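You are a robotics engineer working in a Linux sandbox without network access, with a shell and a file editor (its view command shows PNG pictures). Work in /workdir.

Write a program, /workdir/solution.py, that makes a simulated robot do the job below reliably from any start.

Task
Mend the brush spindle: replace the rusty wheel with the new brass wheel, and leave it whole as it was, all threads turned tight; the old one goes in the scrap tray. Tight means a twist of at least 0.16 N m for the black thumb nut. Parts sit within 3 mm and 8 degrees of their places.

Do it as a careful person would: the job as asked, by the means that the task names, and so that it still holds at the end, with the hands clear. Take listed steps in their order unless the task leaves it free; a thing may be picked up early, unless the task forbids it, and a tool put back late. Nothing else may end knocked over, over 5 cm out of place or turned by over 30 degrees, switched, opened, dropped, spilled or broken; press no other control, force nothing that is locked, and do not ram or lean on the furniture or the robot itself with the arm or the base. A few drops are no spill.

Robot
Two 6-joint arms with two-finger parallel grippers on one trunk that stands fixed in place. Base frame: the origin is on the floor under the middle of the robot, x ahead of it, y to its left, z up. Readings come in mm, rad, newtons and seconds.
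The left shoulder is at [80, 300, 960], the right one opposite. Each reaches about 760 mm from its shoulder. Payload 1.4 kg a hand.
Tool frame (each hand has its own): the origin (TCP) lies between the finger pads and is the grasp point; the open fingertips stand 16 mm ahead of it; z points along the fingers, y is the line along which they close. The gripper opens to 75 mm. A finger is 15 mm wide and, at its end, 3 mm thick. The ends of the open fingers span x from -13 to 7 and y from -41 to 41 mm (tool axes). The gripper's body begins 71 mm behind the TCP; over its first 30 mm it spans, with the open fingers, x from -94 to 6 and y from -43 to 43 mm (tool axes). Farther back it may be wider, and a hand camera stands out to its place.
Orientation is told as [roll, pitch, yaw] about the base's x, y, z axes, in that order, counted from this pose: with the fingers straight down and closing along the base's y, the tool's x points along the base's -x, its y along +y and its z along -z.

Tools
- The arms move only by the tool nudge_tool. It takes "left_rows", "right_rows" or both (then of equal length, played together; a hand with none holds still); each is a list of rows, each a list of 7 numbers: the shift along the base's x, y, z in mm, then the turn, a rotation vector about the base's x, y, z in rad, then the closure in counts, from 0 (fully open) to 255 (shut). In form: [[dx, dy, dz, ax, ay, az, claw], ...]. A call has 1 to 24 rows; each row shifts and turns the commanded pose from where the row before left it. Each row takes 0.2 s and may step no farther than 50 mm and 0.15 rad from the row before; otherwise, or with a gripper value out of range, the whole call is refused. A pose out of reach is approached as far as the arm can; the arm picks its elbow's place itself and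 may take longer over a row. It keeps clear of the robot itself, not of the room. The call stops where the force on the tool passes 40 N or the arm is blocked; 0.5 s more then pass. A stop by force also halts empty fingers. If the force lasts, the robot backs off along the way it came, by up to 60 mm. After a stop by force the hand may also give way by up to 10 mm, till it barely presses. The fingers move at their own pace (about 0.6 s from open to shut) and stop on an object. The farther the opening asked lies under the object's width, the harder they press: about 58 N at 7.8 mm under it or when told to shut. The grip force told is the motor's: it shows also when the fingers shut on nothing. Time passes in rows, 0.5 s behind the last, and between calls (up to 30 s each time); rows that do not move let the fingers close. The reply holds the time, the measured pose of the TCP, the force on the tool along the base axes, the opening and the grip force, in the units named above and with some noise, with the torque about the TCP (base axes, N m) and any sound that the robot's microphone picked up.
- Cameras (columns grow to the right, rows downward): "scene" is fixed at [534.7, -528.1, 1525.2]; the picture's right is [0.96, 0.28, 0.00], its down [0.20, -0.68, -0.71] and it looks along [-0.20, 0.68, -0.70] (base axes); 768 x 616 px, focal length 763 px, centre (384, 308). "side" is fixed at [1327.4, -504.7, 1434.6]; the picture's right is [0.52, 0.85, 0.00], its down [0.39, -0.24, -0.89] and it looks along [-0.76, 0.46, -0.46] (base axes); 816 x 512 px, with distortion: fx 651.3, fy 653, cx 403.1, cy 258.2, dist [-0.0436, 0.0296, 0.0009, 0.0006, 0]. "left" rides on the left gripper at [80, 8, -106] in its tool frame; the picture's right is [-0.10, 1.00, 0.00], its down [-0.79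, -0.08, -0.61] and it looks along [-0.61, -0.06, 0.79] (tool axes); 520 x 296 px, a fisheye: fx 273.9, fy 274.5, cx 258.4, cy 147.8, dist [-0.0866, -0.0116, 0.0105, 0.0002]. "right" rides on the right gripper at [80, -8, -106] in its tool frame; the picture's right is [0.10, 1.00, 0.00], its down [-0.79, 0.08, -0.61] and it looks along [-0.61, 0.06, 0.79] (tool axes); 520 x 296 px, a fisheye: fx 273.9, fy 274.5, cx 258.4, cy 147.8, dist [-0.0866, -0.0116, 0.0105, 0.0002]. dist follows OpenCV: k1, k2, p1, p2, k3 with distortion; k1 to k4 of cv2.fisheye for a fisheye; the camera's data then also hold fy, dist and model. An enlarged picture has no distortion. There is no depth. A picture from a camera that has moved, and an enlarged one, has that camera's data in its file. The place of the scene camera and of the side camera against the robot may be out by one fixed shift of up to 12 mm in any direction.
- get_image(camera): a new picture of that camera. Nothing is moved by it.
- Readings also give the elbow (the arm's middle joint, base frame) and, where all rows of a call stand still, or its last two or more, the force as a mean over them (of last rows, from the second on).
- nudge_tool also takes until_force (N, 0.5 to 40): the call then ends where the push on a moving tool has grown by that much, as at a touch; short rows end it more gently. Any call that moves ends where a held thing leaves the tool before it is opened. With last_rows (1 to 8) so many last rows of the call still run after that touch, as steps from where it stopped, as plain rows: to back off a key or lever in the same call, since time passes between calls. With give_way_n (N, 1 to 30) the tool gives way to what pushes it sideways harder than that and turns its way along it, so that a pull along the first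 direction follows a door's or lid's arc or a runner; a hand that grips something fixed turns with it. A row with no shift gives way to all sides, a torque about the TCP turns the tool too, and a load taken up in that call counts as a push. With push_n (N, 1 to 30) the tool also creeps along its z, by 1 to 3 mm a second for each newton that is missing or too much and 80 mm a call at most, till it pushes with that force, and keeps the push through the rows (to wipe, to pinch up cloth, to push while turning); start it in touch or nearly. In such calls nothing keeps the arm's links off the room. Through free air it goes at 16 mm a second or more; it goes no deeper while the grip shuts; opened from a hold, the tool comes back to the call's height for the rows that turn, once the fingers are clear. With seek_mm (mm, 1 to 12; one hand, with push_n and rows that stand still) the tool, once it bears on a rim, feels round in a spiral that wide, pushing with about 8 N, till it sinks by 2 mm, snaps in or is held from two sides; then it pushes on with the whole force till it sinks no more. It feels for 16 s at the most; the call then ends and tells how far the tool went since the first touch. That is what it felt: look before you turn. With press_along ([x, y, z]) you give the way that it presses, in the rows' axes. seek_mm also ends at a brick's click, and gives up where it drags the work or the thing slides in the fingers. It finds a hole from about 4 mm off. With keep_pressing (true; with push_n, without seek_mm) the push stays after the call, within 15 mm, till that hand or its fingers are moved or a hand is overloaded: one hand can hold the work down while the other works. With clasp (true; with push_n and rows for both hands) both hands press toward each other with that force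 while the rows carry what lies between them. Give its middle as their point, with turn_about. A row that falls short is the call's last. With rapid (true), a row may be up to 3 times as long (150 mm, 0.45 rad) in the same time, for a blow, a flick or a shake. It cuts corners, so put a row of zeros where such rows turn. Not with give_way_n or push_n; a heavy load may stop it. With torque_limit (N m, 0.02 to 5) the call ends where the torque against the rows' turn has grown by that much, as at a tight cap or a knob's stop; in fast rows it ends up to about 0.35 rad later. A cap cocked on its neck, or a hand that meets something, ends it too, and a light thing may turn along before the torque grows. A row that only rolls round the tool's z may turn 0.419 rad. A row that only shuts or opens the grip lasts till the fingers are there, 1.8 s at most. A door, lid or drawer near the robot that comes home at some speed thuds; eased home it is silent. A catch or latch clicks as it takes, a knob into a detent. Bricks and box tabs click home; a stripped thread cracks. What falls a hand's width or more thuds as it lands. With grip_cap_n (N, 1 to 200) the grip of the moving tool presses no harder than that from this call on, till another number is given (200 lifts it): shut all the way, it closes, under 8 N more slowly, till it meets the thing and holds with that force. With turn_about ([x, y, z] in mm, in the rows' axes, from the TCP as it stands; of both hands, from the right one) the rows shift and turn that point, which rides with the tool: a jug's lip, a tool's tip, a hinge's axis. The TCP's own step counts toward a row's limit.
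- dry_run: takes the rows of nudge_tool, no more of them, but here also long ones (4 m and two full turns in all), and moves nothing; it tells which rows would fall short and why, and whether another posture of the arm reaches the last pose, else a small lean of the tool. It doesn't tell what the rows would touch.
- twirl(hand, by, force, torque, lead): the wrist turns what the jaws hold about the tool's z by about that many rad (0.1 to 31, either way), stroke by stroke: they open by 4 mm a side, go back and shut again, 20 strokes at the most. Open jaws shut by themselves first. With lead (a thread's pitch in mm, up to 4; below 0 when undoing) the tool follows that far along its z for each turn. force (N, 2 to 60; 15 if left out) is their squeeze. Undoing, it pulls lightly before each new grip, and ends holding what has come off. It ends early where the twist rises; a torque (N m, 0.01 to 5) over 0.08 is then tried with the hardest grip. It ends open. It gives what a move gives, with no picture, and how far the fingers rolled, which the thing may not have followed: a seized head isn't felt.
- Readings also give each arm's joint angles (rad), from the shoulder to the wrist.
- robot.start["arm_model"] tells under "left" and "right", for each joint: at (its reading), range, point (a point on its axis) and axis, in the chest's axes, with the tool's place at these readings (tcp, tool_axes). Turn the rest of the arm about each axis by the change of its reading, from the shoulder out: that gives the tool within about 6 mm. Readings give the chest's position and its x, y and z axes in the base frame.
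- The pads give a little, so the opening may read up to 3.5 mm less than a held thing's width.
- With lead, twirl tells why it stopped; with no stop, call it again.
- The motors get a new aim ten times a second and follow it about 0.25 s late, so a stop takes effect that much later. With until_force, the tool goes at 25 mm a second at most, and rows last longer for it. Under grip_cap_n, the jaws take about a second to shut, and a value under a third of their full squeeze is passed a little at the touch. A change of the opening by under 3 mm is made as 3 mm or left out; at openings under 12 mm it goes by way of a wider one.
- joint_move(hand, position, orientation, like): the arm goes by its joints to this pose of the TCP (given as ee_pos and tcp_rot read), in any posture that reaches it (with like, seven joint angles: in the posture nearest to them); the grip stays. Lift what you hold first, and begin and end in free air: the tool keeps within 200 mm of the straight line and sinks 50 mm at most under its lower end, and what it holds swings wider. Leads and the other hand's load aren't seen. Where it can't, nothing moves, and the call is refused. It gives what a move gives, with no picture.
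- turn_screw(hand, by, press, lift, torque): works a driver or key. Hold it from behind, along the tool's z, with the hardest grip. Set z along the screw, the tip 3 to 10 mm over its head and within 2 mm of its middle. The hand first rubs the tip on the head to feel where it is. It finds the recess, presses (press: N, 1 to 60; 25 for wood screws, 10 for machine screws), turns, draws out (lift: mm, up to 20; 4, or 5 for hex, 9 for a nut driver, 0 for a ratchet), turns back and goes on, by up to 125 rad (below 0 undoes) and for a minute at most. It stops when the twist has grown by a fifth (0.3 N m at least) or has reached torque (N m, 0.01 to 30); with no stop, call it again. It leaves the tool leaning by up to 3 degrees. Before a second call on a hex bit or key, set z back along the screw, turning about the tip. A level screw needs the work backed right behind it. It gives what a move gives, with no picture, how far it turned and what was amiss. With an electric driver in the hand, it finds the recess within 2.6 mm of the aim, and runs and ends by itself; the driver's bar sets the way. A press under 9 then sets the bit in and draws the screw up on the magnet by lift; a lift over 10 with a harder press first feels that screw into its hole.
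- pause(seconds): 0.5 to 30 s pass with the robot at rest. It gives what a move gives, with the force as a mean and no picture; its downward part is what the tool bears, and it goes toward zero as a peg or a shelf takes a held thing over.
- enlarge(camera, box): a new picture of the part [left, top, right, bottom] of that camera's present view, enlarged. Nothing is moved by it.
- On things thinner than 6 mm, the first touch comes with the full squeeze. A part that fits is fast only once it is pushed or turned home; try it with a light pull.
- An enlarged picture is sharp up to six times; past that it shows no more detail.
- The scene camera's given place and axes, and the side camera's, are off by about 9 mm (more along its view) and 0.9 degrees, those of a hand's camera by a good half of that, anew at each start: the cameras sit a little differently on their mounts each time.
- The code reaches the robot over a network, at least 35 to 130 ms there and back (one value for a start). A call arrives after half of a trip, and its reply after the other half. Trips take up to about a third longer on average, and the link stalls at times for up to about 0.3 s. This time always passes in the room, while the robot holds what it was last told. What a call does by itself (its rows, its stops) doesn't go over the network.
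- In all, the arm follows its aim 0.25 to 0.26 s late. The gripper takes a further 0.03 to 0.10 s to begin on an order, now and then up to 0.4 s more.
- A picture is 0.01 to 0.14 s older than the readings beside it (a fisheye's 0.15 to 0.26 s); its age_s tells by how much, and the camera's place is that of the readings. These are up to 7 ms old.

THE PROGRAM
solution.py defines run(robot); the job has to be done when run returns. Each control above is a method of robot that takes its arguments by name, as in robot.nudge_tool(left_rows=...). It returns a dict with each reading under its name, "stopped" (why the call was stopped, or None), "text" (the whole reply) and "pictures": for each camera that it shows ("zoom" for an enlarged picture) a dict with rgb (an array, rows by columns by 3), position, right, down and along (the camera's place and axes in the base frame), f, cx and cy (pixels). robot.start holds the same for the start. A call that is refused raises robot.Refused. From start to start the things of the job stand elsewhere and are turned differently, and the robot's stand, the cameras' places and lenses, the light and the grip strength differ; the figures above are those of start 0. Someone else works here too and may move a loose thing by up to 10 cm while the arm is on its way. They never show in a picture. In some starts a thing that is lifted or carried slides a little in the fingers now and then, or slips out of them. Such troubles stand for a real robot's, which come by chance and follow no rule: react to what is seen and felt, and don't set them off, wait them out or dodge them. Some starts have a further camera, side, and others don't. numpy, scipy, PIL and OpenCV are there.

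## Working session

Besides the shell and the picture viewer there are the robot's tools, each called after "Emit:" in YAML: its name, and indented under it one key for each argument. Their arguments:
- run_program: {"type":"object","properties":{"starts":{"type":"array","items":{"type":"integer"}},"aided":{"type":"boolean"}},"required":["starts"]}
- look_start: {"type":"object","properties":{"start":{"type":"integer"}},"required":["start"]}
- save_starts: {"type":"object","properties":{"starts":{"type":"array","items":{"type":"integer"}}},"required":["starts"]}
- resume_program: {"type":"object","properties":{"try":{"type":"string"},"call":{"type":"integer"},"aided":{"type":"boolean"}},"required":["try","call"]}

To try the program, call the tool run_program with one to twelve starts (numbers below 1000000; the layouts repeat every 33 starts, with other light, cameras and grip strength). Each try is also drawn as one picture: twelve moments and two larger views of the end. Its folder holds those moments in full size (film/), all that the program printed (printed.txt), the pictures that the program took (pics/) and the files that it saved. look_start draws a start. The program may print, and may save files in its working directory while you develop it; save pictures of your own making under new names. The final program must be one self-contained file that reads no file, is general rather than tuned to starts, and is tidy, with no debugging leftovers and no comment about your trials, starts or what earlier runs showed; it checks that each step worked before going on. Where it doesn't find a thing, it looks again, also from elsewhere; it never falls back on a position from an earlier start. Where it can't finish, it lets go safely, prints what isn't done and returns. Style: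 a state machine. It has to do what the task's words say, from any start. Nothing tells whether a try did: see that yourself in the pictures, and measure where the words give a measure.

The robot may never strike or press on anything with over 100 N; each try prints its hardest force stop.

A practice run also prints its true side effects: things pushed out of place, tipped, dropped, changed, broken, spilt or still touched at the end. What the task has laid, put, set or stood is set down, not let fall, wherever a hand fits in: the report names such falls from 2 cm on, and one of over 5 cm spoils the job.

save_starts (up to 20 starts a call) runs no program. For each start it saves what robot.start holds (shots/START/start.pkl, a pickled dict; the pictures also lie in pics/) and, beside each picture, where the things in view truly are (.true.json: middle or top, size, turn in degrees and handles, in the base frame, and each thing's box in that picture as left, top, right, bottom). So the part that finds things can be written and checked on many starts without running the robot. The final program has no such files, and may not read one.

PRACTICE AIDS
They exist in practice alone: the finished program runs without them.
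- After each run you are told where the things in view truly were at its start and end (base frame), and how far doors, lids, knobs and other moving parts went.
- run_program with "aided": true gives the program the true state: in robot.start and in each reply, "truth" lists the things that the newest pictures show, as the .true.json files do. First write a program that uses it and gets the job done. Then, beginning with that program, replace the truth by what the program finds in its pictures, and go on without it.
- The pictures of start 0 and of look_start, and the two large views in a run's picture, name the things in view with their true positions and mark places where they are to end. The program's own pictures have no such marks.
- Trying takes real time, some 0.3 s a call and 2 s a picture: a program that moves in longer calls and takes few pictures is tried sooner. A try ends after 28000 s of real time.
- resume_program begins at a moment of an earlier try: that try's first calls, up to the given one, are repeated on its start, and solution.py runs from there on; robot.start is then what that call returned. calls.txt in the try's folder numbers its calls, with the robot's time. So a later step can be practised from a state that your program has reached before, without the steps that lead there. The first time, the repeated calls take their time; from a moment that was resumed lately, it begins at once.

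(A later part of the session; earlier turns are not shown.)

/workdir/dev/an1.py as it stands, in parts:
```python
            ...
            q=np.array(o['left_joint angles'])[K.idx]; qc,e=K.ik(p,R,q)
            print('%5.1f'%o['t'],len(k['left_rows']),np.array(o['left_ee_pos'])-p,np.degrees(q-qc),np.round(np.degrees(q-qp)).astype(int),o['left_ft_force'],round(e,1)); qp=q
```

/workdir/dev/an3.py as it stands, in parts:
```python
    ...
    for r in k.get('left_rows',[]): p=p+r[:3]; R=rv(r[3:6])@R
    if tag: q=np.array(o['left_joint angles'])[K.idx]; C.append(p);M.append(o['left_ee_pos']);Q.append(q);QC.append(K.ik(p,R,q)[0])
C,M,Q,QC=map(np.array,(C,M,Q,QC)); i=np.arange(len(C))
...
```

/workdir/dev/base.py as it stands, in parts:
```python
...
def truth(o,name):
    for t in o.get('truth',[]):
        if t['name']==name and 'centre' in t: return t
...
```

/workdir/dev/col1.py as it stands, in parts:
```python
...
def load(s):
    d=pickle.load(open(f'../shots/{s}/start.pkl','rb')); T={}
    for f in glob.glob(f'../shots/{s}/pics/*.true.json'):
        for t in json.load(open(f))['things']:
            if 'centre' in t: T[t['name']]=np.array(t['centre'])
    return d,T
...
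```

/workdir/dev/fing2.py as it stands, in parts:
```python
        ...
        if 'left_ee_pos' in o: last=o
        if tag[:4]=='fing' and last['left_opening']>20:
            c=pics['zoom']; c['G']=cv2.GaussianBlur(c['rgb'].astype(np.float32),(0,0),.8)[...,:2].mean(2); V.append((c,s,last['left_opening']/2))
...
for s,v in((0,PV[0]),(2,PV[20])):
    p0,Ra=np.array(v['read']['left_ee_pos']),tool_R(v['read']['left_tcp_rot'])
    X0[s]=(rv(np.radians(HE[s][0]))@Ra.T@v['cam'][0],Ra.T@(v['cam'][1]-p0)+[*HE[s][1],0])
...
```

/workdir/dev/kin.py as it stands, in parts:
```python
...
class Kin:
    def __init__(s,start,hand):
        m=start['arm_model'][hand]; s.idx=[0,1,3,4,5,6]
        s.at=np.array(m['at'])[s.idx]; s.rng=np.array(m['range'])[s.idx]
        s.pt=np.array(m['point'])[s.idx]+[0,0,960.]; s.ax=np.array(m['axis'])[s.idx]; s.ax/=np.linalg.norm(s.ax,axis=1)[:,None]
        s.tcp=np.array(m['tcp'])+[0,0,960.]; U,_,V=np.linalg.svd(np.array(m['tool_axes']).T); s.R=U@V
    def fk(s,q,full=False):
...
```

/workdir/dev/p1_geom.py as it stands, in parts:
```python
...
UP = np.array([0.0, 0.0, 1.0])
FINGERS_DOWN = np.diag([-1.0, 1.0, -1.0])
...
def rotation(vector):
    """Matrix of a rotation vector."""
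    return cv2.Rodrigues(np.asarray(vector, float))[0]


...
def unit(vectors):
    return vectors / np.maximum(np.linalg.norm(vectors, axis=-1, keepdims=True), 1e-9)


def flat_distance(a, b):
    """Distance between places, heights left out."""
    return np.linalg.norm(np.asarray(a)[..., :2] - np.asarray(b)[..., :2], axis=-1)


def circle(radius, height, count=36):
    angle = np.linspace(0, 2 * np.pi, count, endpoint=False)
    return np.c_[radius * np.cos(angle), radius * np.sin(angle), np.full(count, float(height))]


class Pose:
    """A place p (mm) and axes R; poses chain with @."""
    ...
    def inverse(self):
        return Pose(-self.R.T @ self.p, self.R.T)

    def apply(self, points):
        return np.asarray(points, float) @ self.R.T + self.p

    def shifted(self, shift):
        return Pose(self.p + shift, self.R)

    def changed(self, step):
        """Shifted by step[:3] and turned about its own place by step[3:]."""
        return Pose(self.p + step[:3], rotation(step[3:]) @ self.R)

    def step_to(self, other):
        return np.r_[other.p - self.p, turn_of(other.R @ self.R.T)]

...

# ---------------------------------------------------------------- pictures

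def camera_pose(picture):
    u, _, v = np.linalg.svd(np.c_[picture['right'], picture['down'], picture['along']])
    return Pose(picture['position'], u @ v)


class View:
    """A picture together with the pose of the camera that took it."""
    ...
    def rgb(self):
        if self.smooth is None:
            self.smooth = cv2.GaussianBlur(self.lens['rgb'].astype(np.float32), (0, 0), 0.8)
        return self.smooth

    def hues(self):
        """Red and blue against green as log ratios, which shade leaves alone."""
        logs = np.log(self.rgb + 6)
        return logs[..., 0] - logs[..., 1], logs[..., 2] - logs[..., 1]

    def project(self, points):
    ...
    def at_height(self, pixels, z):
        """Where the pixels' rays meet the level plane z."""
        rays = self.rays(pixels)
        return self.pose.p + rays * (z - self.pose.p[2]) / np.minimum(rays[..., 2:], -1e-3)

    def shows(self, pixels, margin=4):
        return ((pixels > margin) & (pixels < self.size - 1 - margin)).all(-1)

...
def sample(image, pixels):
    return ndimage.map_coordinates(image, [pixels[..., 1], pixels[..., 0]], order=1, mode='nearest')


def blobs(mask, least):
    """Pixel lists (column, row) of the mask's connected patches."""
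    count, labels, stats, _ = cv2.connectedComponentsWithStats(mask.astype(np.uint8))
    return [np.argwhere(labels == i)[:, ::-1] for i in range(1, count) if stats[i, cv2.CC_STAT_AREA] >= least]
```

View /tmp/m.png

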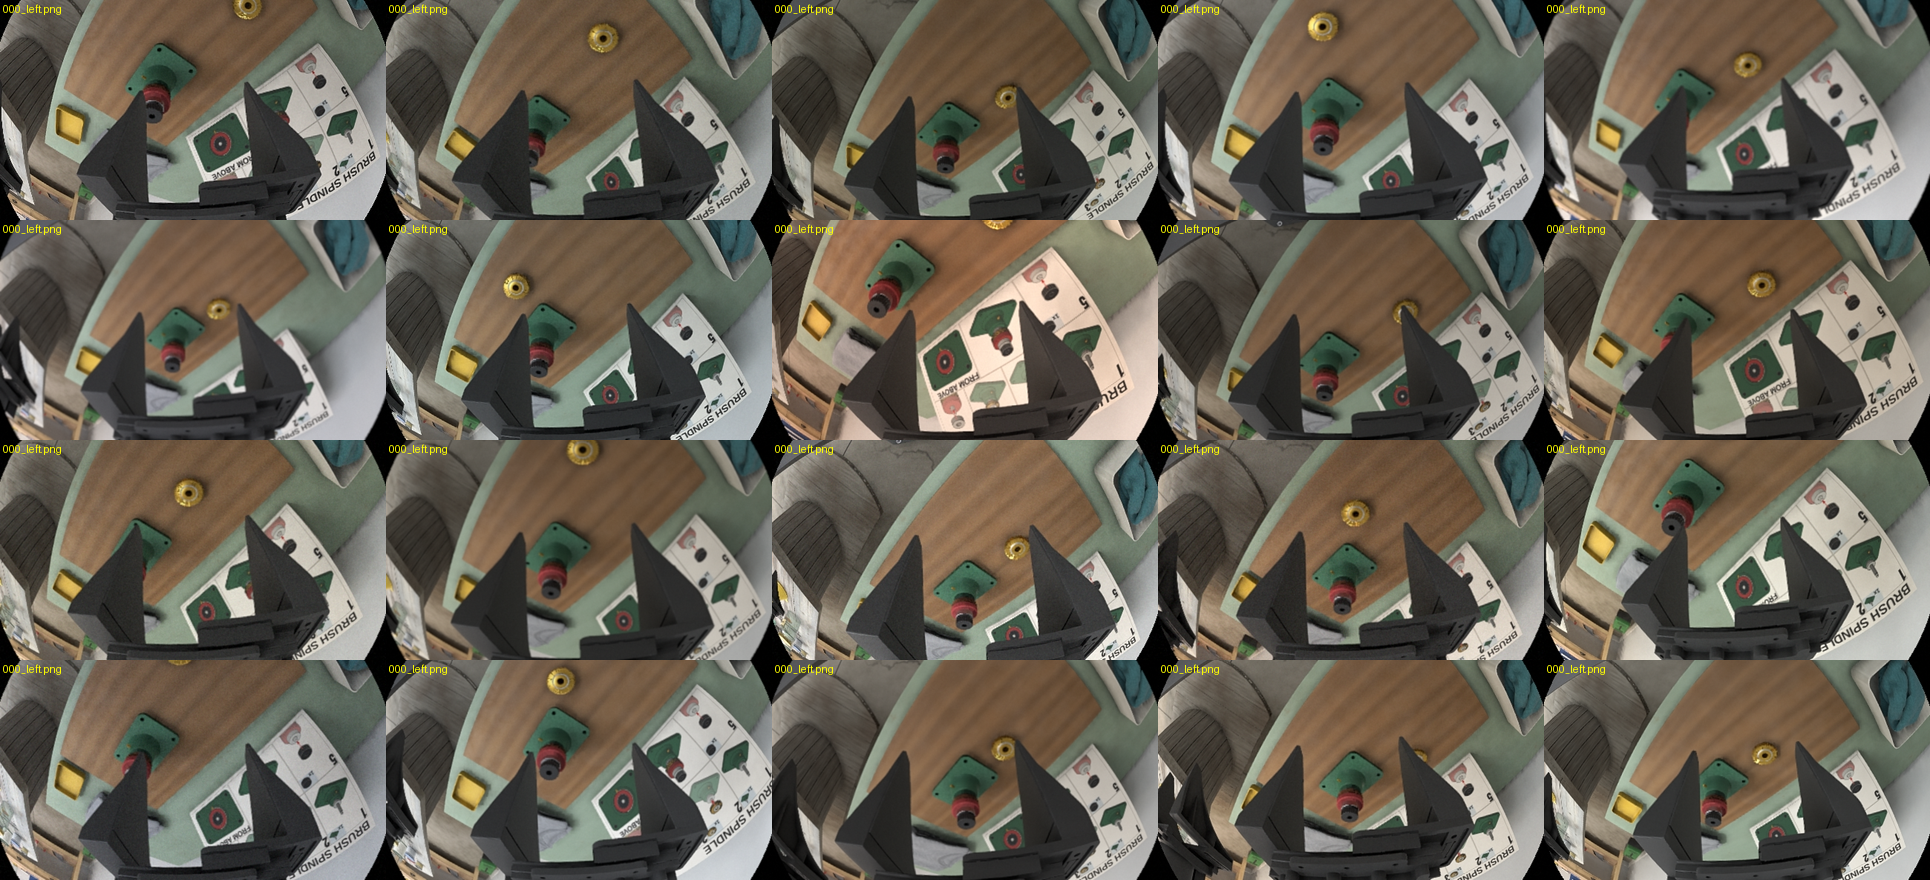

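```bash
cd /workdir/dev; cat > p2_fit.py <<'E'


# ---------------------------------------------------------------- fitting edges

BRIGHTER = np.array([0.4, 0.6, 0.0])
REDDER = np.array([1.0, -1.0, 0.0])


class Edges:
    """Points on a body's edges, each with its direction, its outward side and the
    mix of colours that rises outward there (either way, where signed is false)."""

    def __init__(self):
        self.parts = []

    def add(self, points, along, outward, mix, least, signed=True):
        n = len(points)
        self.parts.append([points] + [np.broadcast_to(v, (n, 3)) for v in (along, outward, mix)]
                          + [np.full(n, v) for v in (least, signed, len(self.parts))])

    def add_ring(self, centre, radius, mix, least, count=36, keep=None, signed=True):
        radial = circle(1, 0, count)
        if keep is not None:
            radial = radial[keep(radial)]
        self.add(np.asarray(centre) + radius * radial, np.cross(UP, radial), radial, mix, least, signed)

    def add_line(self, start, end, outward, mix, least, count, signed=True):
        start, end = np.asarray(start, float), np.asarray(end, float)
        self.add(np.linspace(start, end, count), unit(end - start), outward, mix, least, signed)

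    def arrays(self):
        return [np.concatenate(column) for column in zip(*self.parts)]


class Matches:
    """A body's visible edge points and where one view really shows them."""

    def __init__(self, view, edges, pose, reach, hidden=None):
        points, along, outward, mix, least, signed, group = edges.arrays()
        pixels = view.project(pose.apply(points))
        tangent = unit(view.project(pose.apply(points + 0.1 * along)) - pixels)
        normal = np.c_[-tangent[:, 1], tangent[:, 0]]
        side = ((view.project(pose.apply(points + 0.1 * outward)) - pixels) * normal).sum(1)
        normal *= np.where(side < 0, -1, 1)[:, None]
        keep = view.shows(pixels)
        if hidden is not None:
            keep &= ~hidden(view, pose.apply(points))
        width = max(reach * view.scale(pose.apply(points.mean(0))), 2.0)
        steps = np.arange(-width - 1.5, width + 1.6, 0.5)
        spots = (pixels[keep, None, None] + steps[:, None, None] * normal[keep, None, None]
                 + np.array([-1.5, 0, 1.5])[:, None] * tangent[keep, None, None])
        profile = sum(sample(view.rgb[..., c], spots).mean(2) * mix[keep, c, None] for c in range(3))
        slope = profile[:, 4:] - profile[:, :-4]
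        slope = np.where(signed[keep, None], slope, abs(slope))
        steps = steps[2:-2]
        best = np.clip((slope * np.exp(-0.5 * (steps / width) ** 2)).argmax(1), 2, len(steps) - 3)
        row = np.arange(len(best))
        best += np.stack([slope[row, best + k] for k in (-1, 0, 1)], 1).argmax(1) - 1
        before, peak, after = (slope[row, best + k] for k in (-1, 0, 1))
        fraction = np.clip((before - after) / np.minimum(before - 2 * peak + after, -1e-6), -2, 2)
        found = (peak > least[keep]) & (peak >= before) & (peak >= after)
        self.view, self.visible = view, group[keep]
        self.points, self.normal, self.group = points[keep][found], normal[keep][found], group[keep][found]
        self.pixels = pixels[keep][found] + (steps[best] + fraction / 4)[found, None] * self.normal

    def misses(self, pose):
        return ((self.view.project(pose.apply(self.points)) - self.pixels) * self.normal).sum(1)


class Fit:
    """A body's pose drawn onto the edges in some views.

    model(view, pose) gives the Edges; spread is how far the guess may be out (three
    shifts in mm, three turns in rad); reaches are the ever narrower searches in mm."""

    def __init__(self, views, model, guess, spread, reaches, hidden=None, tolerance=0.25):
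        spread = np.maximum(np.asarray(spread, float), 1e-6)
        probe = np.diag([0.01] * 3 + [1e-4] * 3)
        pose = guess
        for reach in reaches:
            self.matches = [Matches(view, model(view, pose), pose, reach, hidden) for view in views]
            scale = np.concatenate([np.full(len(m.points), m.view.scale(pose.p)) for m in self.matches])
            for width in np.maximum(np.array([0.6, 0.4, 0.25, 0.15, 0.15]) * reach, 0.4 * tolerance):
                miss = self.misses(pose) / scale
                slopes = np.stack([(self.misses(pose.changed(d)) / scale - miss) / d.sum() for d in probe], 1)
                weight = 1 / (1 + (miss / width) ** 2) ** 2 / (3 * width) ** 2
                normal = slopes.T @ (slopes * weight[:, None]) + np.diag(spread ** -2)
                pull = slopes.T @ (weight * miss) + guess.step_to(pose) / spread ** 2
                pose = pose.changed(-np.linalg.solve(normal, pull))
        good = abs(self.misses(pose)) < np.maximum(tolerance * scale, 0.8)
        self.pose, self.doubt = pose, np.sqrt(np.diag(np.linalg.inv(normal)))
        self.hits = np.concatenate([m.group for m in self.matches])[good]
        self.visible = np.concatenate([m.visible for m in self.matches])
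        self.count = len(self.hits)
        self.share = self.count / max(len(self.visible), 1)

    def misses(self, pose):
        return np.concatenate([m.misses(pose) for m in self.matches])


def behind_discs(view, points, pose, discs):
    """Which points are hidden by a turned body, given as (height, radius) discs."""
    back = pose.inverse()
    eye, points = back.apply(view.pose.p), back.apply(points)
    hidden = np.zeros(len(points), bool)
    for height, radius in discs:
        way = (height - points[:, 2]) / (eye[2] - points[:, 2])
        hidden |= (way > 0) & (way < 1) & (flat_distance(points + (eye - points) * way[:, None], [0, 0]) < radius)
    return hidden


# ---------------------------------------------------------------- the spindle

PLATE_TOP = 11.5
PLATE_HALF = np.array([68.0, 50.0])
PLATE_HOLES = np.array([[x * 56.08, y * 38.06, PLATE_TOP] for x, y in ((1, 1), (1, -1), (-1, -1), (-1, 1))])
PLATE_HOLE_RADIUS = 4.42
SHAFT_TOP = 110.0
STACK_TOP = 120.0
STACK_DISCS = [(12, 37), (30, 31), (50, 27), (63, 30), (76, 30), (89, 30), (102, 20), (119, 19)]


def plate_edges(view, pose):
    """The four bolt holes and those sides of the plate that stand against the board."""
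    eye = pose.inverse().apply(view.pose.p)
    edges = Edges()
    for hole in PLATE_HOLES:
        edges.add_ring(hole, PLATE_HOLE_RADIUS, BRIGHTER, 7, 24)
    for axis, sign in itertools.product((0, 1), (1, -1)):
        if sign * eye[axis] < PLATE_HALF[axis]:
            outward, along = sign * np.eye(3)[axis], np.eye(3)[1 - axis] * (PLATE_HALF[1 - axis] - 15)
            middle = outward * PLATE_HALF[axis] + UP * PLATE_TOP
            edges.add_line(middle - along, middle + along, outward, REDDER, 6, 25)
    return edges


def fit_plate(view, guess, spread, reaches, hidden=None):
    def covered(view, points):
        by_stack = behind_discs(view, points, guess, STACK_DISCS)
        return by_stack if hidden is None else by_stack | hidden(view, points)
    return Fit([view], plate_edges, guess, spread, reaches, covered)


def plate_green(view):
    red, blue = view.hues()
    return (red < -0.19) & (blue < -0.05)


def plate_patches(view):
    """Green patches that border on wood, the likeliest first."""
    red, blue = view.hues()
    wood = (red > 0.1) & (red < 0.5) & (blue < -0.15) & (blue > -0.55)
    green = cv2.morphologyEx(plate_green(view).astype(np.uint8), cv2.MORPH_OPEN, np.ones((3, 3)))
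    rated = []
    for patch in blobs(green, 150):
        mask = np.zeros_like(green)
        mask[patch[:, 1], patch[:, 0]] = 1
        rim = cv2.dilate(mask, np.ones((15, 15))) > cv2.dilate(mask, np.ones((7, 7)))
        if wood[rim].mean() > 0.15:
            rated.append((wood[rim].mean() * np.sqrt(len(patch)), patch))
    return [patch for _, patch in sorted(rated, key=lambda entry: -entry[0])]


def hole_spots(view, radius):
    """Middles of dark ovals of about that many pixels' radius that lie in green."""
    level, green = view.rgb[..., 1], plate_green(view).astype(np.float32)
    size = int(3.2 * radius) | 1
    around = cv2.morphologyEx(level, cv2.MORPH_CLOSE, cv2.getStructuringElement(cv2.MORPH_ELLIPSE, (size, size)))
    rated = []
    for patch in blobs(level < 0.72 * around, 0.6 * radius ** 2):
        axes = 2 * np.sqrt(np.maximum(np.linalg.eigvalsh(np.cov(patch.T)), 1e-6))
        in_green = sample(green, patch.mean(0) + circle(1.5 * axes[1], 0)[:, :2]).mean()
        full = len(patch) / (np.pi * axes.prod())
        if axes[0] > 0.35 * axes[1] and axes[1] < 1.9 * radius and in_green > 0.6 and full > 0.8:
            rated.append((in_green * full, patch.mean(0)))
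    return np.array([spot for _, spot in sorted(rated, key=lambda entry: -entry[0])[:6]])


def search_plate(view, scale, hidden=None):
    """The spindle's fit in a view whose own pose is only roughly known, or None."""
    spots = hole_spots(view, PLATE_HOLE_RADIUS * scale)
    green = plate_green(view).astype(np.float32)
    rim = circle(1, 0, 60)
    rim = rim / abs(rim[:, :2] / PLATE_HALF).max(1, keepdims=True)
    guesses = []
    for (i, j), (a, b) in itertools.product(itertools.permutations(range(len(spots)), 2),
                                            ((0, 1), (0, 3), (0, 2), (1, 3))):
        ends = view.at_height(spots[[i, j]], view.pose.p[2] - 1) - view.pose.p
        seen, known = ends[1] - ends[0], PLATE_HOLES[b] - PLATE_HOLES[a]
        R = rotation(UP * (np.arctan2(seen[1], seen[0]) - np.arctan2(known[1], known[0])))
        pose = Pose(view.pose.p + ends[0] * np.linalg.norm(known) / np.linalg.norm(seen) - R @ PLATE_HOLES[a], R)
        inside, outside = (sample(green, view.project(pose.apply(k * rim + UP * PLATE_TOP))).mean()
                           for k in (0.88, 1.2))
        guesses.append((inside - outside, pose))
    spread = np.array([30, 30, 30, 0.06, 0.06, 0.2])
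    for _, pose in sorted(guesses, key=lambda entry: -entry[0])[:3]:
        gaps = np.linalg.norm(view.project(pose.apply(PLATE_HOLES))[:, None] - spots, axis=2)
        paired = gaps.min(1) < 14 * scale

        def misses(step):
            pixels = view.project(pose.changed(step).apply(PLATE_HOLES[paired]))
            return np.r_[(pixels - spots[gaps.argmin(1)[paired]]).ravel(), step / spread]

        start = pose.changed(least_squares(misses, np.zeros(6), x_scale=spread).x)
        fit = fit_plate(view, start, spread, (4, 2, 1, 0.7), hidden)
        if fit.share > 0.55 and fit.count >= 65:
            return fit
    return None
E
cat > p3_arm.py <<'E'


# ---------------------------------------------------------------- the arms

JOINTS = [0, 1, 3, 4, 5, 6]
FULL_OPENING = 75.0
FINGERTIP = np.array([0.4, 0.0, 16.0])
# A finger's outline as the hand camera sees it; y counts from its pad.
FINGER_LINES = [((-3.0, 0.06, 16), (4.0, 0.06, 16), -1),
                ((-8.16, -0.06, 12), (-21.98, 0.23, -3), -1),
                ((6.34, 3.24, 13), (6.37, 5.89, -2), 1)]
# A finger's sections: z, how far it reaches toward -x, its thickness.
FINGER_SECTIONS = [(16.5, -5.5, 3.5), (-4, -24, 7), (-30, -46, 19), (-55, -80, 31), (-71, -94, 36)]


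class Setback(Exception):
    """A step did not work out; the job goes on from what is then seen."""


class Chain:
    """An arm's joints as robot.start describes them."""

    def __init__(self, start, side):
        model, chest = start['arm_model'][side], np.array(start['chest position'], float)
        self.at = np.array(model['at'])[JOINTS]
        self.low, self.high = np.array(model['range'])[JOINTS].T
        self.points = np.array(model['point'])[JOINTS] + chest
        self.axes = unit(np.array(model['axis'], float)[JOINTS])
        u, _, v = np.linalg.svd(np.array(model['tool_axes']).T)
        self.tool = Pose(model['tcp'] + chest, u @ v)

    def links(self, angles):
        R, shift, points, axes = np.eye(3), np.zeros(3), [], []
        for point, axis, change in zip(self.points, self.axes, angles - self.at):
            points.append(R @ point + shift)
            axes.append(R @ axis)
            R = R @ rotation(axis * change)
            shift = points[-1] - R @ point
        return Pose(shift, R) @ self.tool, np.array(points), np.array(axes)

    def pose(self, angles):
        return self.links(angles)[0]

    def heading(self, place):
        """Direction from the shoulder to a place."""
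        return np.arctan2(*(place - self.points[0])[1::-1])

    def solve(self, goal, seed=None):
        """Joint angles for a pose, their ranges aside; None where it lies too far."""
        if seed is None:
            seed = [self.heading(goal.p) * self.axes[0, 2], 0.6, 1.4, 1.0, np.pi / 2, 0]
        angles, weights = np.array(seed, float), np.array([1, 1, 1, 200, 200, 200])
        for _ in range(40):
            pose, points, axes = self.links(angles)
            miss = pose.step_to(goal) * weights
            if np.linalg.norm(miss) < 0.02:
                return angles
            slopes = np.vstack([np.cross(axes, pose.p - points).T, 200 * axes.T])
            step = slopes.T @ np.linalg.solve(slopes @ slopes.T + 9 * np.eye(6), miss)
            angles += step * min(1, 0.5 / abs(step).max())
            angles[2] = max(angles[2], 0.1)
        return None


class Arm:
    """One arm, moved by true poses: it knows its joints' offsets and its camera's seat."""

    def __init__(self, robot, side):
        self.robot, self.side = robot, side
        self.chain = Chain(robot.start, side)
        self.offsets = np.zeros(6)
        self.lens = robot.start['pictures'][side]
        self.note(robot.start)
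        self.told_mount = self.mount = self.reading.inverse() @ camera_pose(self.lens)
        self.aim = self.reading
        self.claw = 0
        self.finger_matches, self.sightings = [], []

    def note(self, reply):
        side = self.side
        axes = Rotation.from_euler('xyz', reply[side + '_tcp_rot']).as_matrix() @ FINGERS_DOWN
        self.reading = Pose(reply[side + '_ee_pos'], axes)
        read = np.array(reply[side + '_joint angles'])[JOINTS]
        solved = self.chain.solve(self.reading, read)
        self.angles = read if solved is None else solved
        self.opening = reply[side + '_opening']
        self.force = np.array(reply[side + '_ft_force'])
        self.moment = np.array(reply[side + '_moment'])

    @property
    def pose(self):
        return self.chain.pose(self.angles + self.offsets)

    def room(self, goal):
        """How far (rad) the joints stay from their ends, and the elbow from straight, at a pose."""
        angles = self.chain.solve(goal)
        if angles is None:
            return -1.0
        angles = angles - self.offsets
        return min((angles - self.chain.low).min(), (self.chain.high - angles).min(), angles[2] - 0.4)

    # ---- moving

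    def send(self, aims, **options):
        """Drives the motors through these read poses; gives the reason of a stop, or None."""
        for first in range(0, len(aims), 24):
            rows = []
            for aim in aims[first:first + 24]:
                rows.append([*map(float, self.aim.step_to(aim)), self.claw])
                self.aim = aim
            reply = self.robot.nudge_tool(**{self.side + '_rows': rows}, **options)
            self.note(reply)
            if reply['stopped']:
                self.aim = self.reading
                return reply['stopped']
        return None

    def follow(self, path, **options):
        """Moves through true poses, one a row."""
        aims, last, angles = [], self.aim, self.angles + self.offsets
        for pose in path:
            angles = self.chain.solve(pose, angles)
            if angles is None:
                raise Setback('the %s arm does not reach' % self.side)
            aim = self.chain.pose(angles - self.offsets)
            step = last.step_to(aim)
            count = int(max(np.linalg.norm(step[:3]) / 48, np.linalg.norm(step[3:]) / 0.147)) + 1
            aims += [last.changed(step * (k + 1) / count) for k in range(count)]
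            last = aim
        return self.send(aims, **options)

    def go(self, *goals, pace=30, **options):
        """Moves along straight lines, pace mm a row."""
        path, start = [], self.pose
        for goal in goals:
            turns = [Rotation.from_matrix(pose.R @ FINGERS_DOWN).as_euler('ZYX') for pose in (start, goal)]
            count = int(max(np.linalg.norm(goal.p - start.p) / pace, np.linalg.norm(turns[1] - turns[0]) / 0.14)) + 1
            for k in np.arange(1, count + 1) / count:
                axes = Rotation.from_euler('ZYX', turns[0] + k * (turns[1] - turns[0])).as_matrix()
                path.append(Pose(start.p + k * (goal.p - start.p), axes @ FINGERS_DOWN))
            start = goal
        return self.follow(path, **options)

    def settle(self, goal, sideways=0.6, upright=1.5, tries=12):
        """Works the sticking joints onto a pose in free air; gives what is left of the way."""
        for attempt in range(tries):
            miss = self.pose.step_to(goal)
            ease = 1 + max(attempt - 5, 0) / 6
            if np.linalg.norm(miss[:2]) < sideways * ease and abs(miss[2]) < upright * ease:
                break
            if self.send([self.aim.changed(0.6 * miss)]):
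                break
        return self.pose.step_to(goal)

    def grip(self, opening, **options):
        self.claw = int(round(255 * (1 - np.clip(opening / FULL_OPENING, 0, 1))))
        return self.send([self.aim], **options)

    # ---- seeing

    def view(self):
        """Where the hand camera looks now, without a picture."""
        return View(self.lens, self.pose @ self.mount)

    def look(self, points=None, margin=6):
        """A picture from the hand camera; given points, enlarged on them."""
        if points is None:
            reply = self.robot.get_image(camera=self.side)
            picture = reply['pictures'][self.side]
        else:
            picture = enlarged(self.robot, self.side, self.view(), self.view().project(points), margin)
        return View(picture, self.pose @ self.mount)

    def finger_points(self):
        """Corners of both fingers in the tool frame."""
        pad = self.opening / 2
        return np.array([[[[x, side * y, z] for x in (7.5, back) for y in (pad, pad + thick)]
                          for z, back, thick in FINGER_SECTIONS] for side in (1, -1)])

    def cover(self):
        """A test for the points that the fingers, as they are now, hide from the hand camera."""
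        fingers = self.pose.apply(self.finger_points())

        def hidden(view, points):
            mask = np.zeros(view.size[::-1], np.uint8)
            for finger in view.project(fingers):
                for near, far in zip(finger, finger[1:]):
                    corners = np.clip(np.vstack([near, far]), -5000, 5000).astype(np.int32)
                    cv2.fillConvexPoly(mask, cv2.convexHull(corners), 1)
            return sample(cv2.dilate(mask, np.ones((7, 7))), view.project(points)) > 0
        return hidden

    # ---- calibration

    def measure_fingers(self):
        """Finds the camera's seat from the fingers' outlines; tells whether they were seen."""
        pad, tool = self.opening / 2, self.pose
        edges = Edges()
        for side, (start, end, outward) in itertools.product((1, -1), FINGER_LINES):
            mirror = np.array([1, side, 1])
            edges.add_line(np.add(start, [0, pad, 0]) * mirror, np.add(end, [0, pad, 0]) * mirror,
                           [0, side * outward, 0], BRIGHTER, 8, 14)
        view = self.look(tool.apply(edges.arrays()[0]), 22)
        fits = [Fit([view], lambda *_: edges, tool.shifted(tool.R @ [x, y, 0]), [6, 6, 6, 0.01, 0.01, 0.01],
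                    (6, 3, 1.5, 0.7)) for x, y in ((0, 0), (7, 0), (-7, 0), (0, 6), (0, -6))]
        fit = max(fits, key=lambda fit: fit.count)
        if fit.share < 0.6 or min(np.bincount(fit.hits, minlength=6)[[2, 5]]) < 5:
            return False
        self.mount = fit.pose.inverse() @ view.pose
        matches = fit.matches[0]
        matches.view = View(view.lens, Pose())
        self.finger_matches.append(matches)
        return True

    def add_sighting(self, view, spindle):
        self.sightings.append((self.angles, view.pose.inverse() @ spindle))

    def calibrate(self, spindle):
        """Fits joint offsets, camera seat and the level spindle to all that was sighted.

        Gives the spindle's pose and the worst miss (mm) of a sighting."""
        yaw = np.arctan2(spindle.R[1, 0], spindle.R[0, 0])
        spread = np.array([0.035] * 6 + [4, 4, 4, 0.007, 0.007, 0.007] + [40, 40, 40, 1])
        middle = Pose(UP * 70)

        def unpack(x):
            return x[:6], self.told_mount.changed(x[6:12]), Pose(spindle.p + x[12:15], rotation(UP * (yaw + x[15])))

        def sighting_misses(x):
            offsets, mount, place = unpack(x)
            return np.array([(self.chain.pose(angles + offsets) @ mount @ seen @ middle).step_to(place @ middle)
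                             for angles, seen in self.sightings]).reshape(-1, 6)

        def misses(x):
            fingers = [m.misses(unpack(x)[1].inverse()) / 2 for m in self.finger_matches]
            return np.concatenate([(sighting_misses(x) / [0.7, 0.7, 0.5, 0.003, 0.003, 0.003]).ravel(),
                                   x / spread, *fingers])

        first = np.r_[self.offsets, self.told_mount.step_to(self.mount), np.zeros(4)]
        x = least_squares(misses, first, loss='soft_l1', f_scale=2, x_scale=spread).x
        self.offsets, self.mount, place = unpack(x)
        return place, np.linalg.norm(sighting_misses(x)[:, :3], axis=1).max()


def enlarged(robot, camera, view, pixels, margin):
    """An enlarged picture of the part of a camera's view that holds these pixels."""
    low = np.clip(pixels.reshape(-1, 2).min(0) - margin, 0, view.size - 16)
    high = np.clip(pixels.reshape(-1, 2).max(0) + margin, low + 16, view.size)
    return robot.enlarge(camera=camera, box=[int(v) for v in (*low, *high)])['pictures']['zoom']
E
cat > devlog.py <<'E'


# ---- development only
import pickle as _pickle, traceback as _tb
np.set_printoptions(precision=2,suppress=True,linewidth=170)
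class _Logged:
    def __init__(s,robot): s._r=robot; s.start=robot.start; s.Refused=robot.Refused; s.log=[]; s.tag=''; s.last=robot.start; s.truth={}
    def __getattr__(s,name):
        def call(**k):
            o=getattr(s._r,name)(**k)
            if 'left_ee_pos' in o: s.last=o
            for t in o.get('truth',[]):
                if 'centre' in t: s.truth[t['name']]=t
            s.log.append((name,s.tag,k,{a:b for a,b in o.items() if a!='pictures'},o['pictures']))
            return o
        return call
_run=run
def run(robot):
    r=_Logged(robot)
    try: _run(r)
    except Exception: _tb.print_exc(file=__import__('sys').stdout)
    finally: _pickle.dump((robot.start,r.log,globals().get('DEV')),open('log.pkl','wb'))
E
cat > t1.py <<'E'
for f in['p1_geom.py','p2_fit.py','p3_arm.py']: exec(open(f).read())
exec(open('col1.py').read().split("if __name__")[0].split('\n',1)[1])
import time
for s in range(33):
    d,T=load(s); out=[]
    for cam in['left','scene','side']:
        v=View(d['pictures'][cam]); P=plate_patches(v); u=v.project(T['green brush spindle']-[0,0,40])
        out.append([int(np.linalg.norm(p.mean(0)-u)) for p in P])
    print(s,out,end='; ')
print()
for r in['004_start0','004_start2']:
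    st,log=pickle.load(open(f'../runs/{r}/log.pkl','rb')); t=time.time()
    for l in log:
        if l[1] in('cal','sc'):
            v=View(l[4]['zoom']); f=search_plate(v,v.scale(np.array([480,190,760.])))
            print(None if f is None else (f.count,round(f.share,2)),end=' ')
            if l[1]=='sc' and f: print(f.pose.p,f.doubt)
    print(time.time()-t)
E
python3 t1.py
```

```text
0 [[22], [12], [12]]; 1 [[23, 172], [4], [7]]; 2 [[13], [12], [9]]; 3 [[23], [8], [4]]; 4 [[5], [13], [3]]; 5 [[5, 174], [8], [4]]; 6 [[27, 126], [5], [9]]; 7 [[15], [20], [2]]; 8 [[18], [17], [2]]; 9 [[14], [2], [2, 152]]; 10 [[14], [9], [7]]; 11 [[17], [6], [6]]; 12 [[39], [18], [8]]; 13 [[6, 159], [2], [6]]; 14 [[3], [20], [3]]; 15 [[4, 156], [34], [6]]; 16 [[22], [6], [5]]; 17 [[6], [7], [6]]; 18 [[19, 138], [11], [7]]; 19 [[21], [40, 37], [2]]; 20 [[4], [6], [6]]; 21 [[14, 144], [21], [4]]; 22 [[9, 173], [13], [14]]; 23 [[6, 177], [10], [0]]; 24 [[27, 180], [29], [7]]; 25 [[23], [16], [9]]; 26 [[8], [17], [7]]; 27 [[7], [12], [3]]; 28 [[16, 157], [6], [6]]; 29 [[10], [21], [2]]; 30 [[22], [7], [7]]; 31 [[11, 158], [21], [1]]; 32 [[16], [3, 208], [13]]; 
(95, 0.95) (150, 1.0) (136, 0.89) (127, 0.98) (104, 1.0) (122, 0.99) (101, 1.0) (152, 1.0) (116, 0.81) (120, 1.0) (110, 1.0) (121, 1.0) (95, 1.0) (130, 1.0) (99, 1.0) (112, 1.0) (96, 1.0) (97, 0.97) (97, 1.0) (98, 1.0) (106, 1.0) [441.33 235.94 732.04] [0.12 0.88 0.87 0.   0.   0.  ]
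(127, 1.0) [458.75 244.42 749.4 ] [1.41 1.15 1.06 0.   0.   0.  ]
1.8432114124298096
(97, 0.98) (96, 0.93) (129, 1.0) (143, 1.0) (129, 1.0) (182, 0.97) (100, 1.0) (152, 1.0) (130, 1.0) (96, 1.0) (112, 1.0) (112, 0.93) (97, 1.0) (90, 0.9) (95, 1.0) (112, 1.0) (114, 1.0) (96, 1.0) (97, 1.0) (99, 1.0) (102, 1.0) [504.94 153.51 750.27] [0.21 0.66 0.95 0.   0.   0.  ]
None 1.9179999828338623
```

```bash
cd /workdir; ls; ls dev runs; cat dev/p1_geom.py
```

```text
dev
mont.py
pics
runs
shots
solution.py
start0
summ.py
dev:
an1.py
an2.py
an3.py
base.py
col1.py
devlog.py
exp1.py
exp2.py
exp3.py
fing1.py
fing2.py
fit1.py
geo1.py
geo2.py
kin.py
p1_geom.py
p2_fit.py
p3_arm.py
plot.py
poses.pkl
t1.py

runs:
003_start0
004_start0
004_start2
005_start2
006_start2
import itertools

import cv2
import numpy as np
from scipy import ndimage
from scipy.optimize import least_squares
from scipy.spatial.transform import Rotation

UP = np.array([0.0, 0.0, 1.0])
FINGERS_DOWN = np.diag([-1.0, 1.0, -1.0])


# ---------------------------------------------------------------- geometry

def rotation(vector):
    """Matrix of a rotation vector."""
    return cv2.Rodrigues(np.asarray(vector, float))[0]


def turn_of(matrix):
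    """Rotation vector of a matrix."""
    return Rotation.from_matrix(matrix).as_rotvec()


def unit(vectors):
    return vectors / np.maximum(np.linalg.norm(vectors, axis=-1, keepdims=True), 1e-9)


def flat_distance(a, b):
    """Distance between places, heights left out."""
    return np.linalg.norm(np.asarray(a)[..., :2] - np.asarray(b)[..., :2], axis=-1)


def circle(radius, height, count=36):
    angle = np.linspace(0, 2 * np.pi, count, endpoint=False)
    return np.c_[radius * np.cos(angle), radius * np.sin(angle), np.full(count, float(height))]


class Pose:
    """A place p (mm) and axes R; poses chain with @."""

    def __init__(self, p=(0, 0, 0), R=None):
        self.p = np.array(p, float)
        self.R = np.eye(3) if R is None else np.array(R, float)

    def __matmul__(self, other):
        return Pose(self.p + self.R @ other.p, self.R @ other.R)

    def inverse(self):
        return Pose(-self.R.T @ self.p, self.R.T)

    def apply(self, points):
        return np.asarray(points, float) @ self.R.T + self.p

    def shifted(self, shift):
        return Pose(self.p + shift, self.R)

    def changed(self, step):
        """Shifted by step[:3] and turned about its own place by step[3:]."""
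        return Pose(self.p + step[:3], rotation(step[3:]) @ self.R)

    def step_to(self, other):
        return np.r_[other.p - self.p, turn_of(other.R @ self.R.T)]

    def swung(self, centre, angle):
        """Turned about the upright through centre."""
        R = rotation(UP * angle)
        return Pose(centre + R @ (self.p - centre), R @ self.R)

    @property
    def lean(self):
        """Angle between its z axis and the upright."""
        return np.arccos(np.clip(self.R[2, 2], -1, 1))


def hand_axes(yaw, tilt):
    """Tool axes with the fingers tilted out from straight down toward the heading yaw."""
    return rotation([0, 0, yaw]) @ rotation([0, -tilt, 0]) @ FINGERS_DOWN


# ---------------------------------------------------------------- pictures

def camera_pose(picture):
    u, _, v = np.linalg.svd(np.c_[picture['right'], picture['down'], picture['along']])
    return Pose(picture['position'], u @ v)


class View:
    """A picture together with the pose of the camera that took it."""

    def __init__(self, picture, pose=None):
        self.lens = picture
        self.pose = pose or camera_pose(picture)
        self.size = np.array(picture['rgb'].shape[1::-1])
        self.smooth = None

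    @property
    def rgb(self):
        if self.smooth is None:
            self.smooth = cv2.GaussianBlur(self.lens['rgb'].astype(np.float32), (0, 0), 0.8)
        return self.smooth

    def hues(self):
        """Red and blue against green as log ratios, which shade leaves alone."""
        logs = np.log(self.rgb + 6)
        return logs[..., 0] - logs[..., 1], logs[..., 2] - logs[..., 1]

    def project(self, points):
        x, y, z = np.moveaxis((np.asarray(points, float) - self.pose.p) @ self.pose.R, -1, 0)
        lens, k = self.lens, self.lens.get('dist')
        if lens.get('model') == 'fisheye':
            r = np.maximum(np.hypot(x, y), 1e-9)
            t = np.minimum(np.arctan2(r, z), 1.5)
            gain = t * np.polyval([k[3], k[2], k[1], k[0], 1], t * t) / r
        else:
            gain = 1 / np.maximum(z, 1e-3)
            if k is not None:
                gain = gain * np.polyval([k[1], k[0], 1], np.minimum((x * x + y * y) * gain ** 2, 2))
        return np.stack([lens['cx'] + lens['f'] * x * gain,
                         lens['cy'] + lens.get('fy', lens['f']) * y * gain], -1)

    def rays(self, pixels):
        lens, k = self.lens, self.lens.get('dist')
        xy = (np.asarray(pixels, float) - [lens['cx'], lens['cy']]) / [lens['f'], lens.get('fy', lens['f'])]
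        if k is not None:
            fisheye = lens.get('model') == 'fisheye'
            bend = [k[3], k[2], k[1], k[0], 1] if fisheye else [k[1], k[0], 1]
            r = t = np.maximum(np.linalg.norm(xy, axis=-1, keepdims=True), 1e-9)
            for _ in range(8):
                t = r / np.polyval(bend, t * t)
            xy = xy / r * (np.tan(np.minimum(t, 1.5)) if fisheye else t)
        return unit(np.concatenate([xy, np.ones_like(xy[..., :1])], -1)) @ self.pose.R.T

    def at_height(self, pixels, z):
        """Where the pixels' rays meet the level plane z."""
        rays = self.rays(pixels)
        return self.pose.p + rays * (z - self.pose.p[2]) / np.minimum(rays[..., 2:], -1e-3)

    def shows(self, pixels, margin=4):
        return ((pixels > margin) & (pixels < self.size - 1 - margin)).all(-1)

    def scale(self, point):
        """Pixels per mm at a point."""
        offset = point - self.pose.p
        fisheye = self.lens.get('model') == 'fisheye'
        return self.lens['f'] / max(np.linalg.norm(offset) if fisheye else offset @ self.pose.R[:, 2], 1)


def sample(image, pixels):
    return ndimage.map_coordinates(image, [pixels[..., 1], pixels[..., 0]], order=1, mode='nearest')


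def blobs(mask, least):
    """Pixel lists (column, row) of the mask's connected patches."""
    count, labels, stats, _ = cv2.connectedComponentsWithStats(mask.astype(np.uint8))
    return [np.argwhere(labels == i)[:, ::-1] for i in range(1, count) if stats[i, cv2.CC_STAT_AREA] >= least]
```

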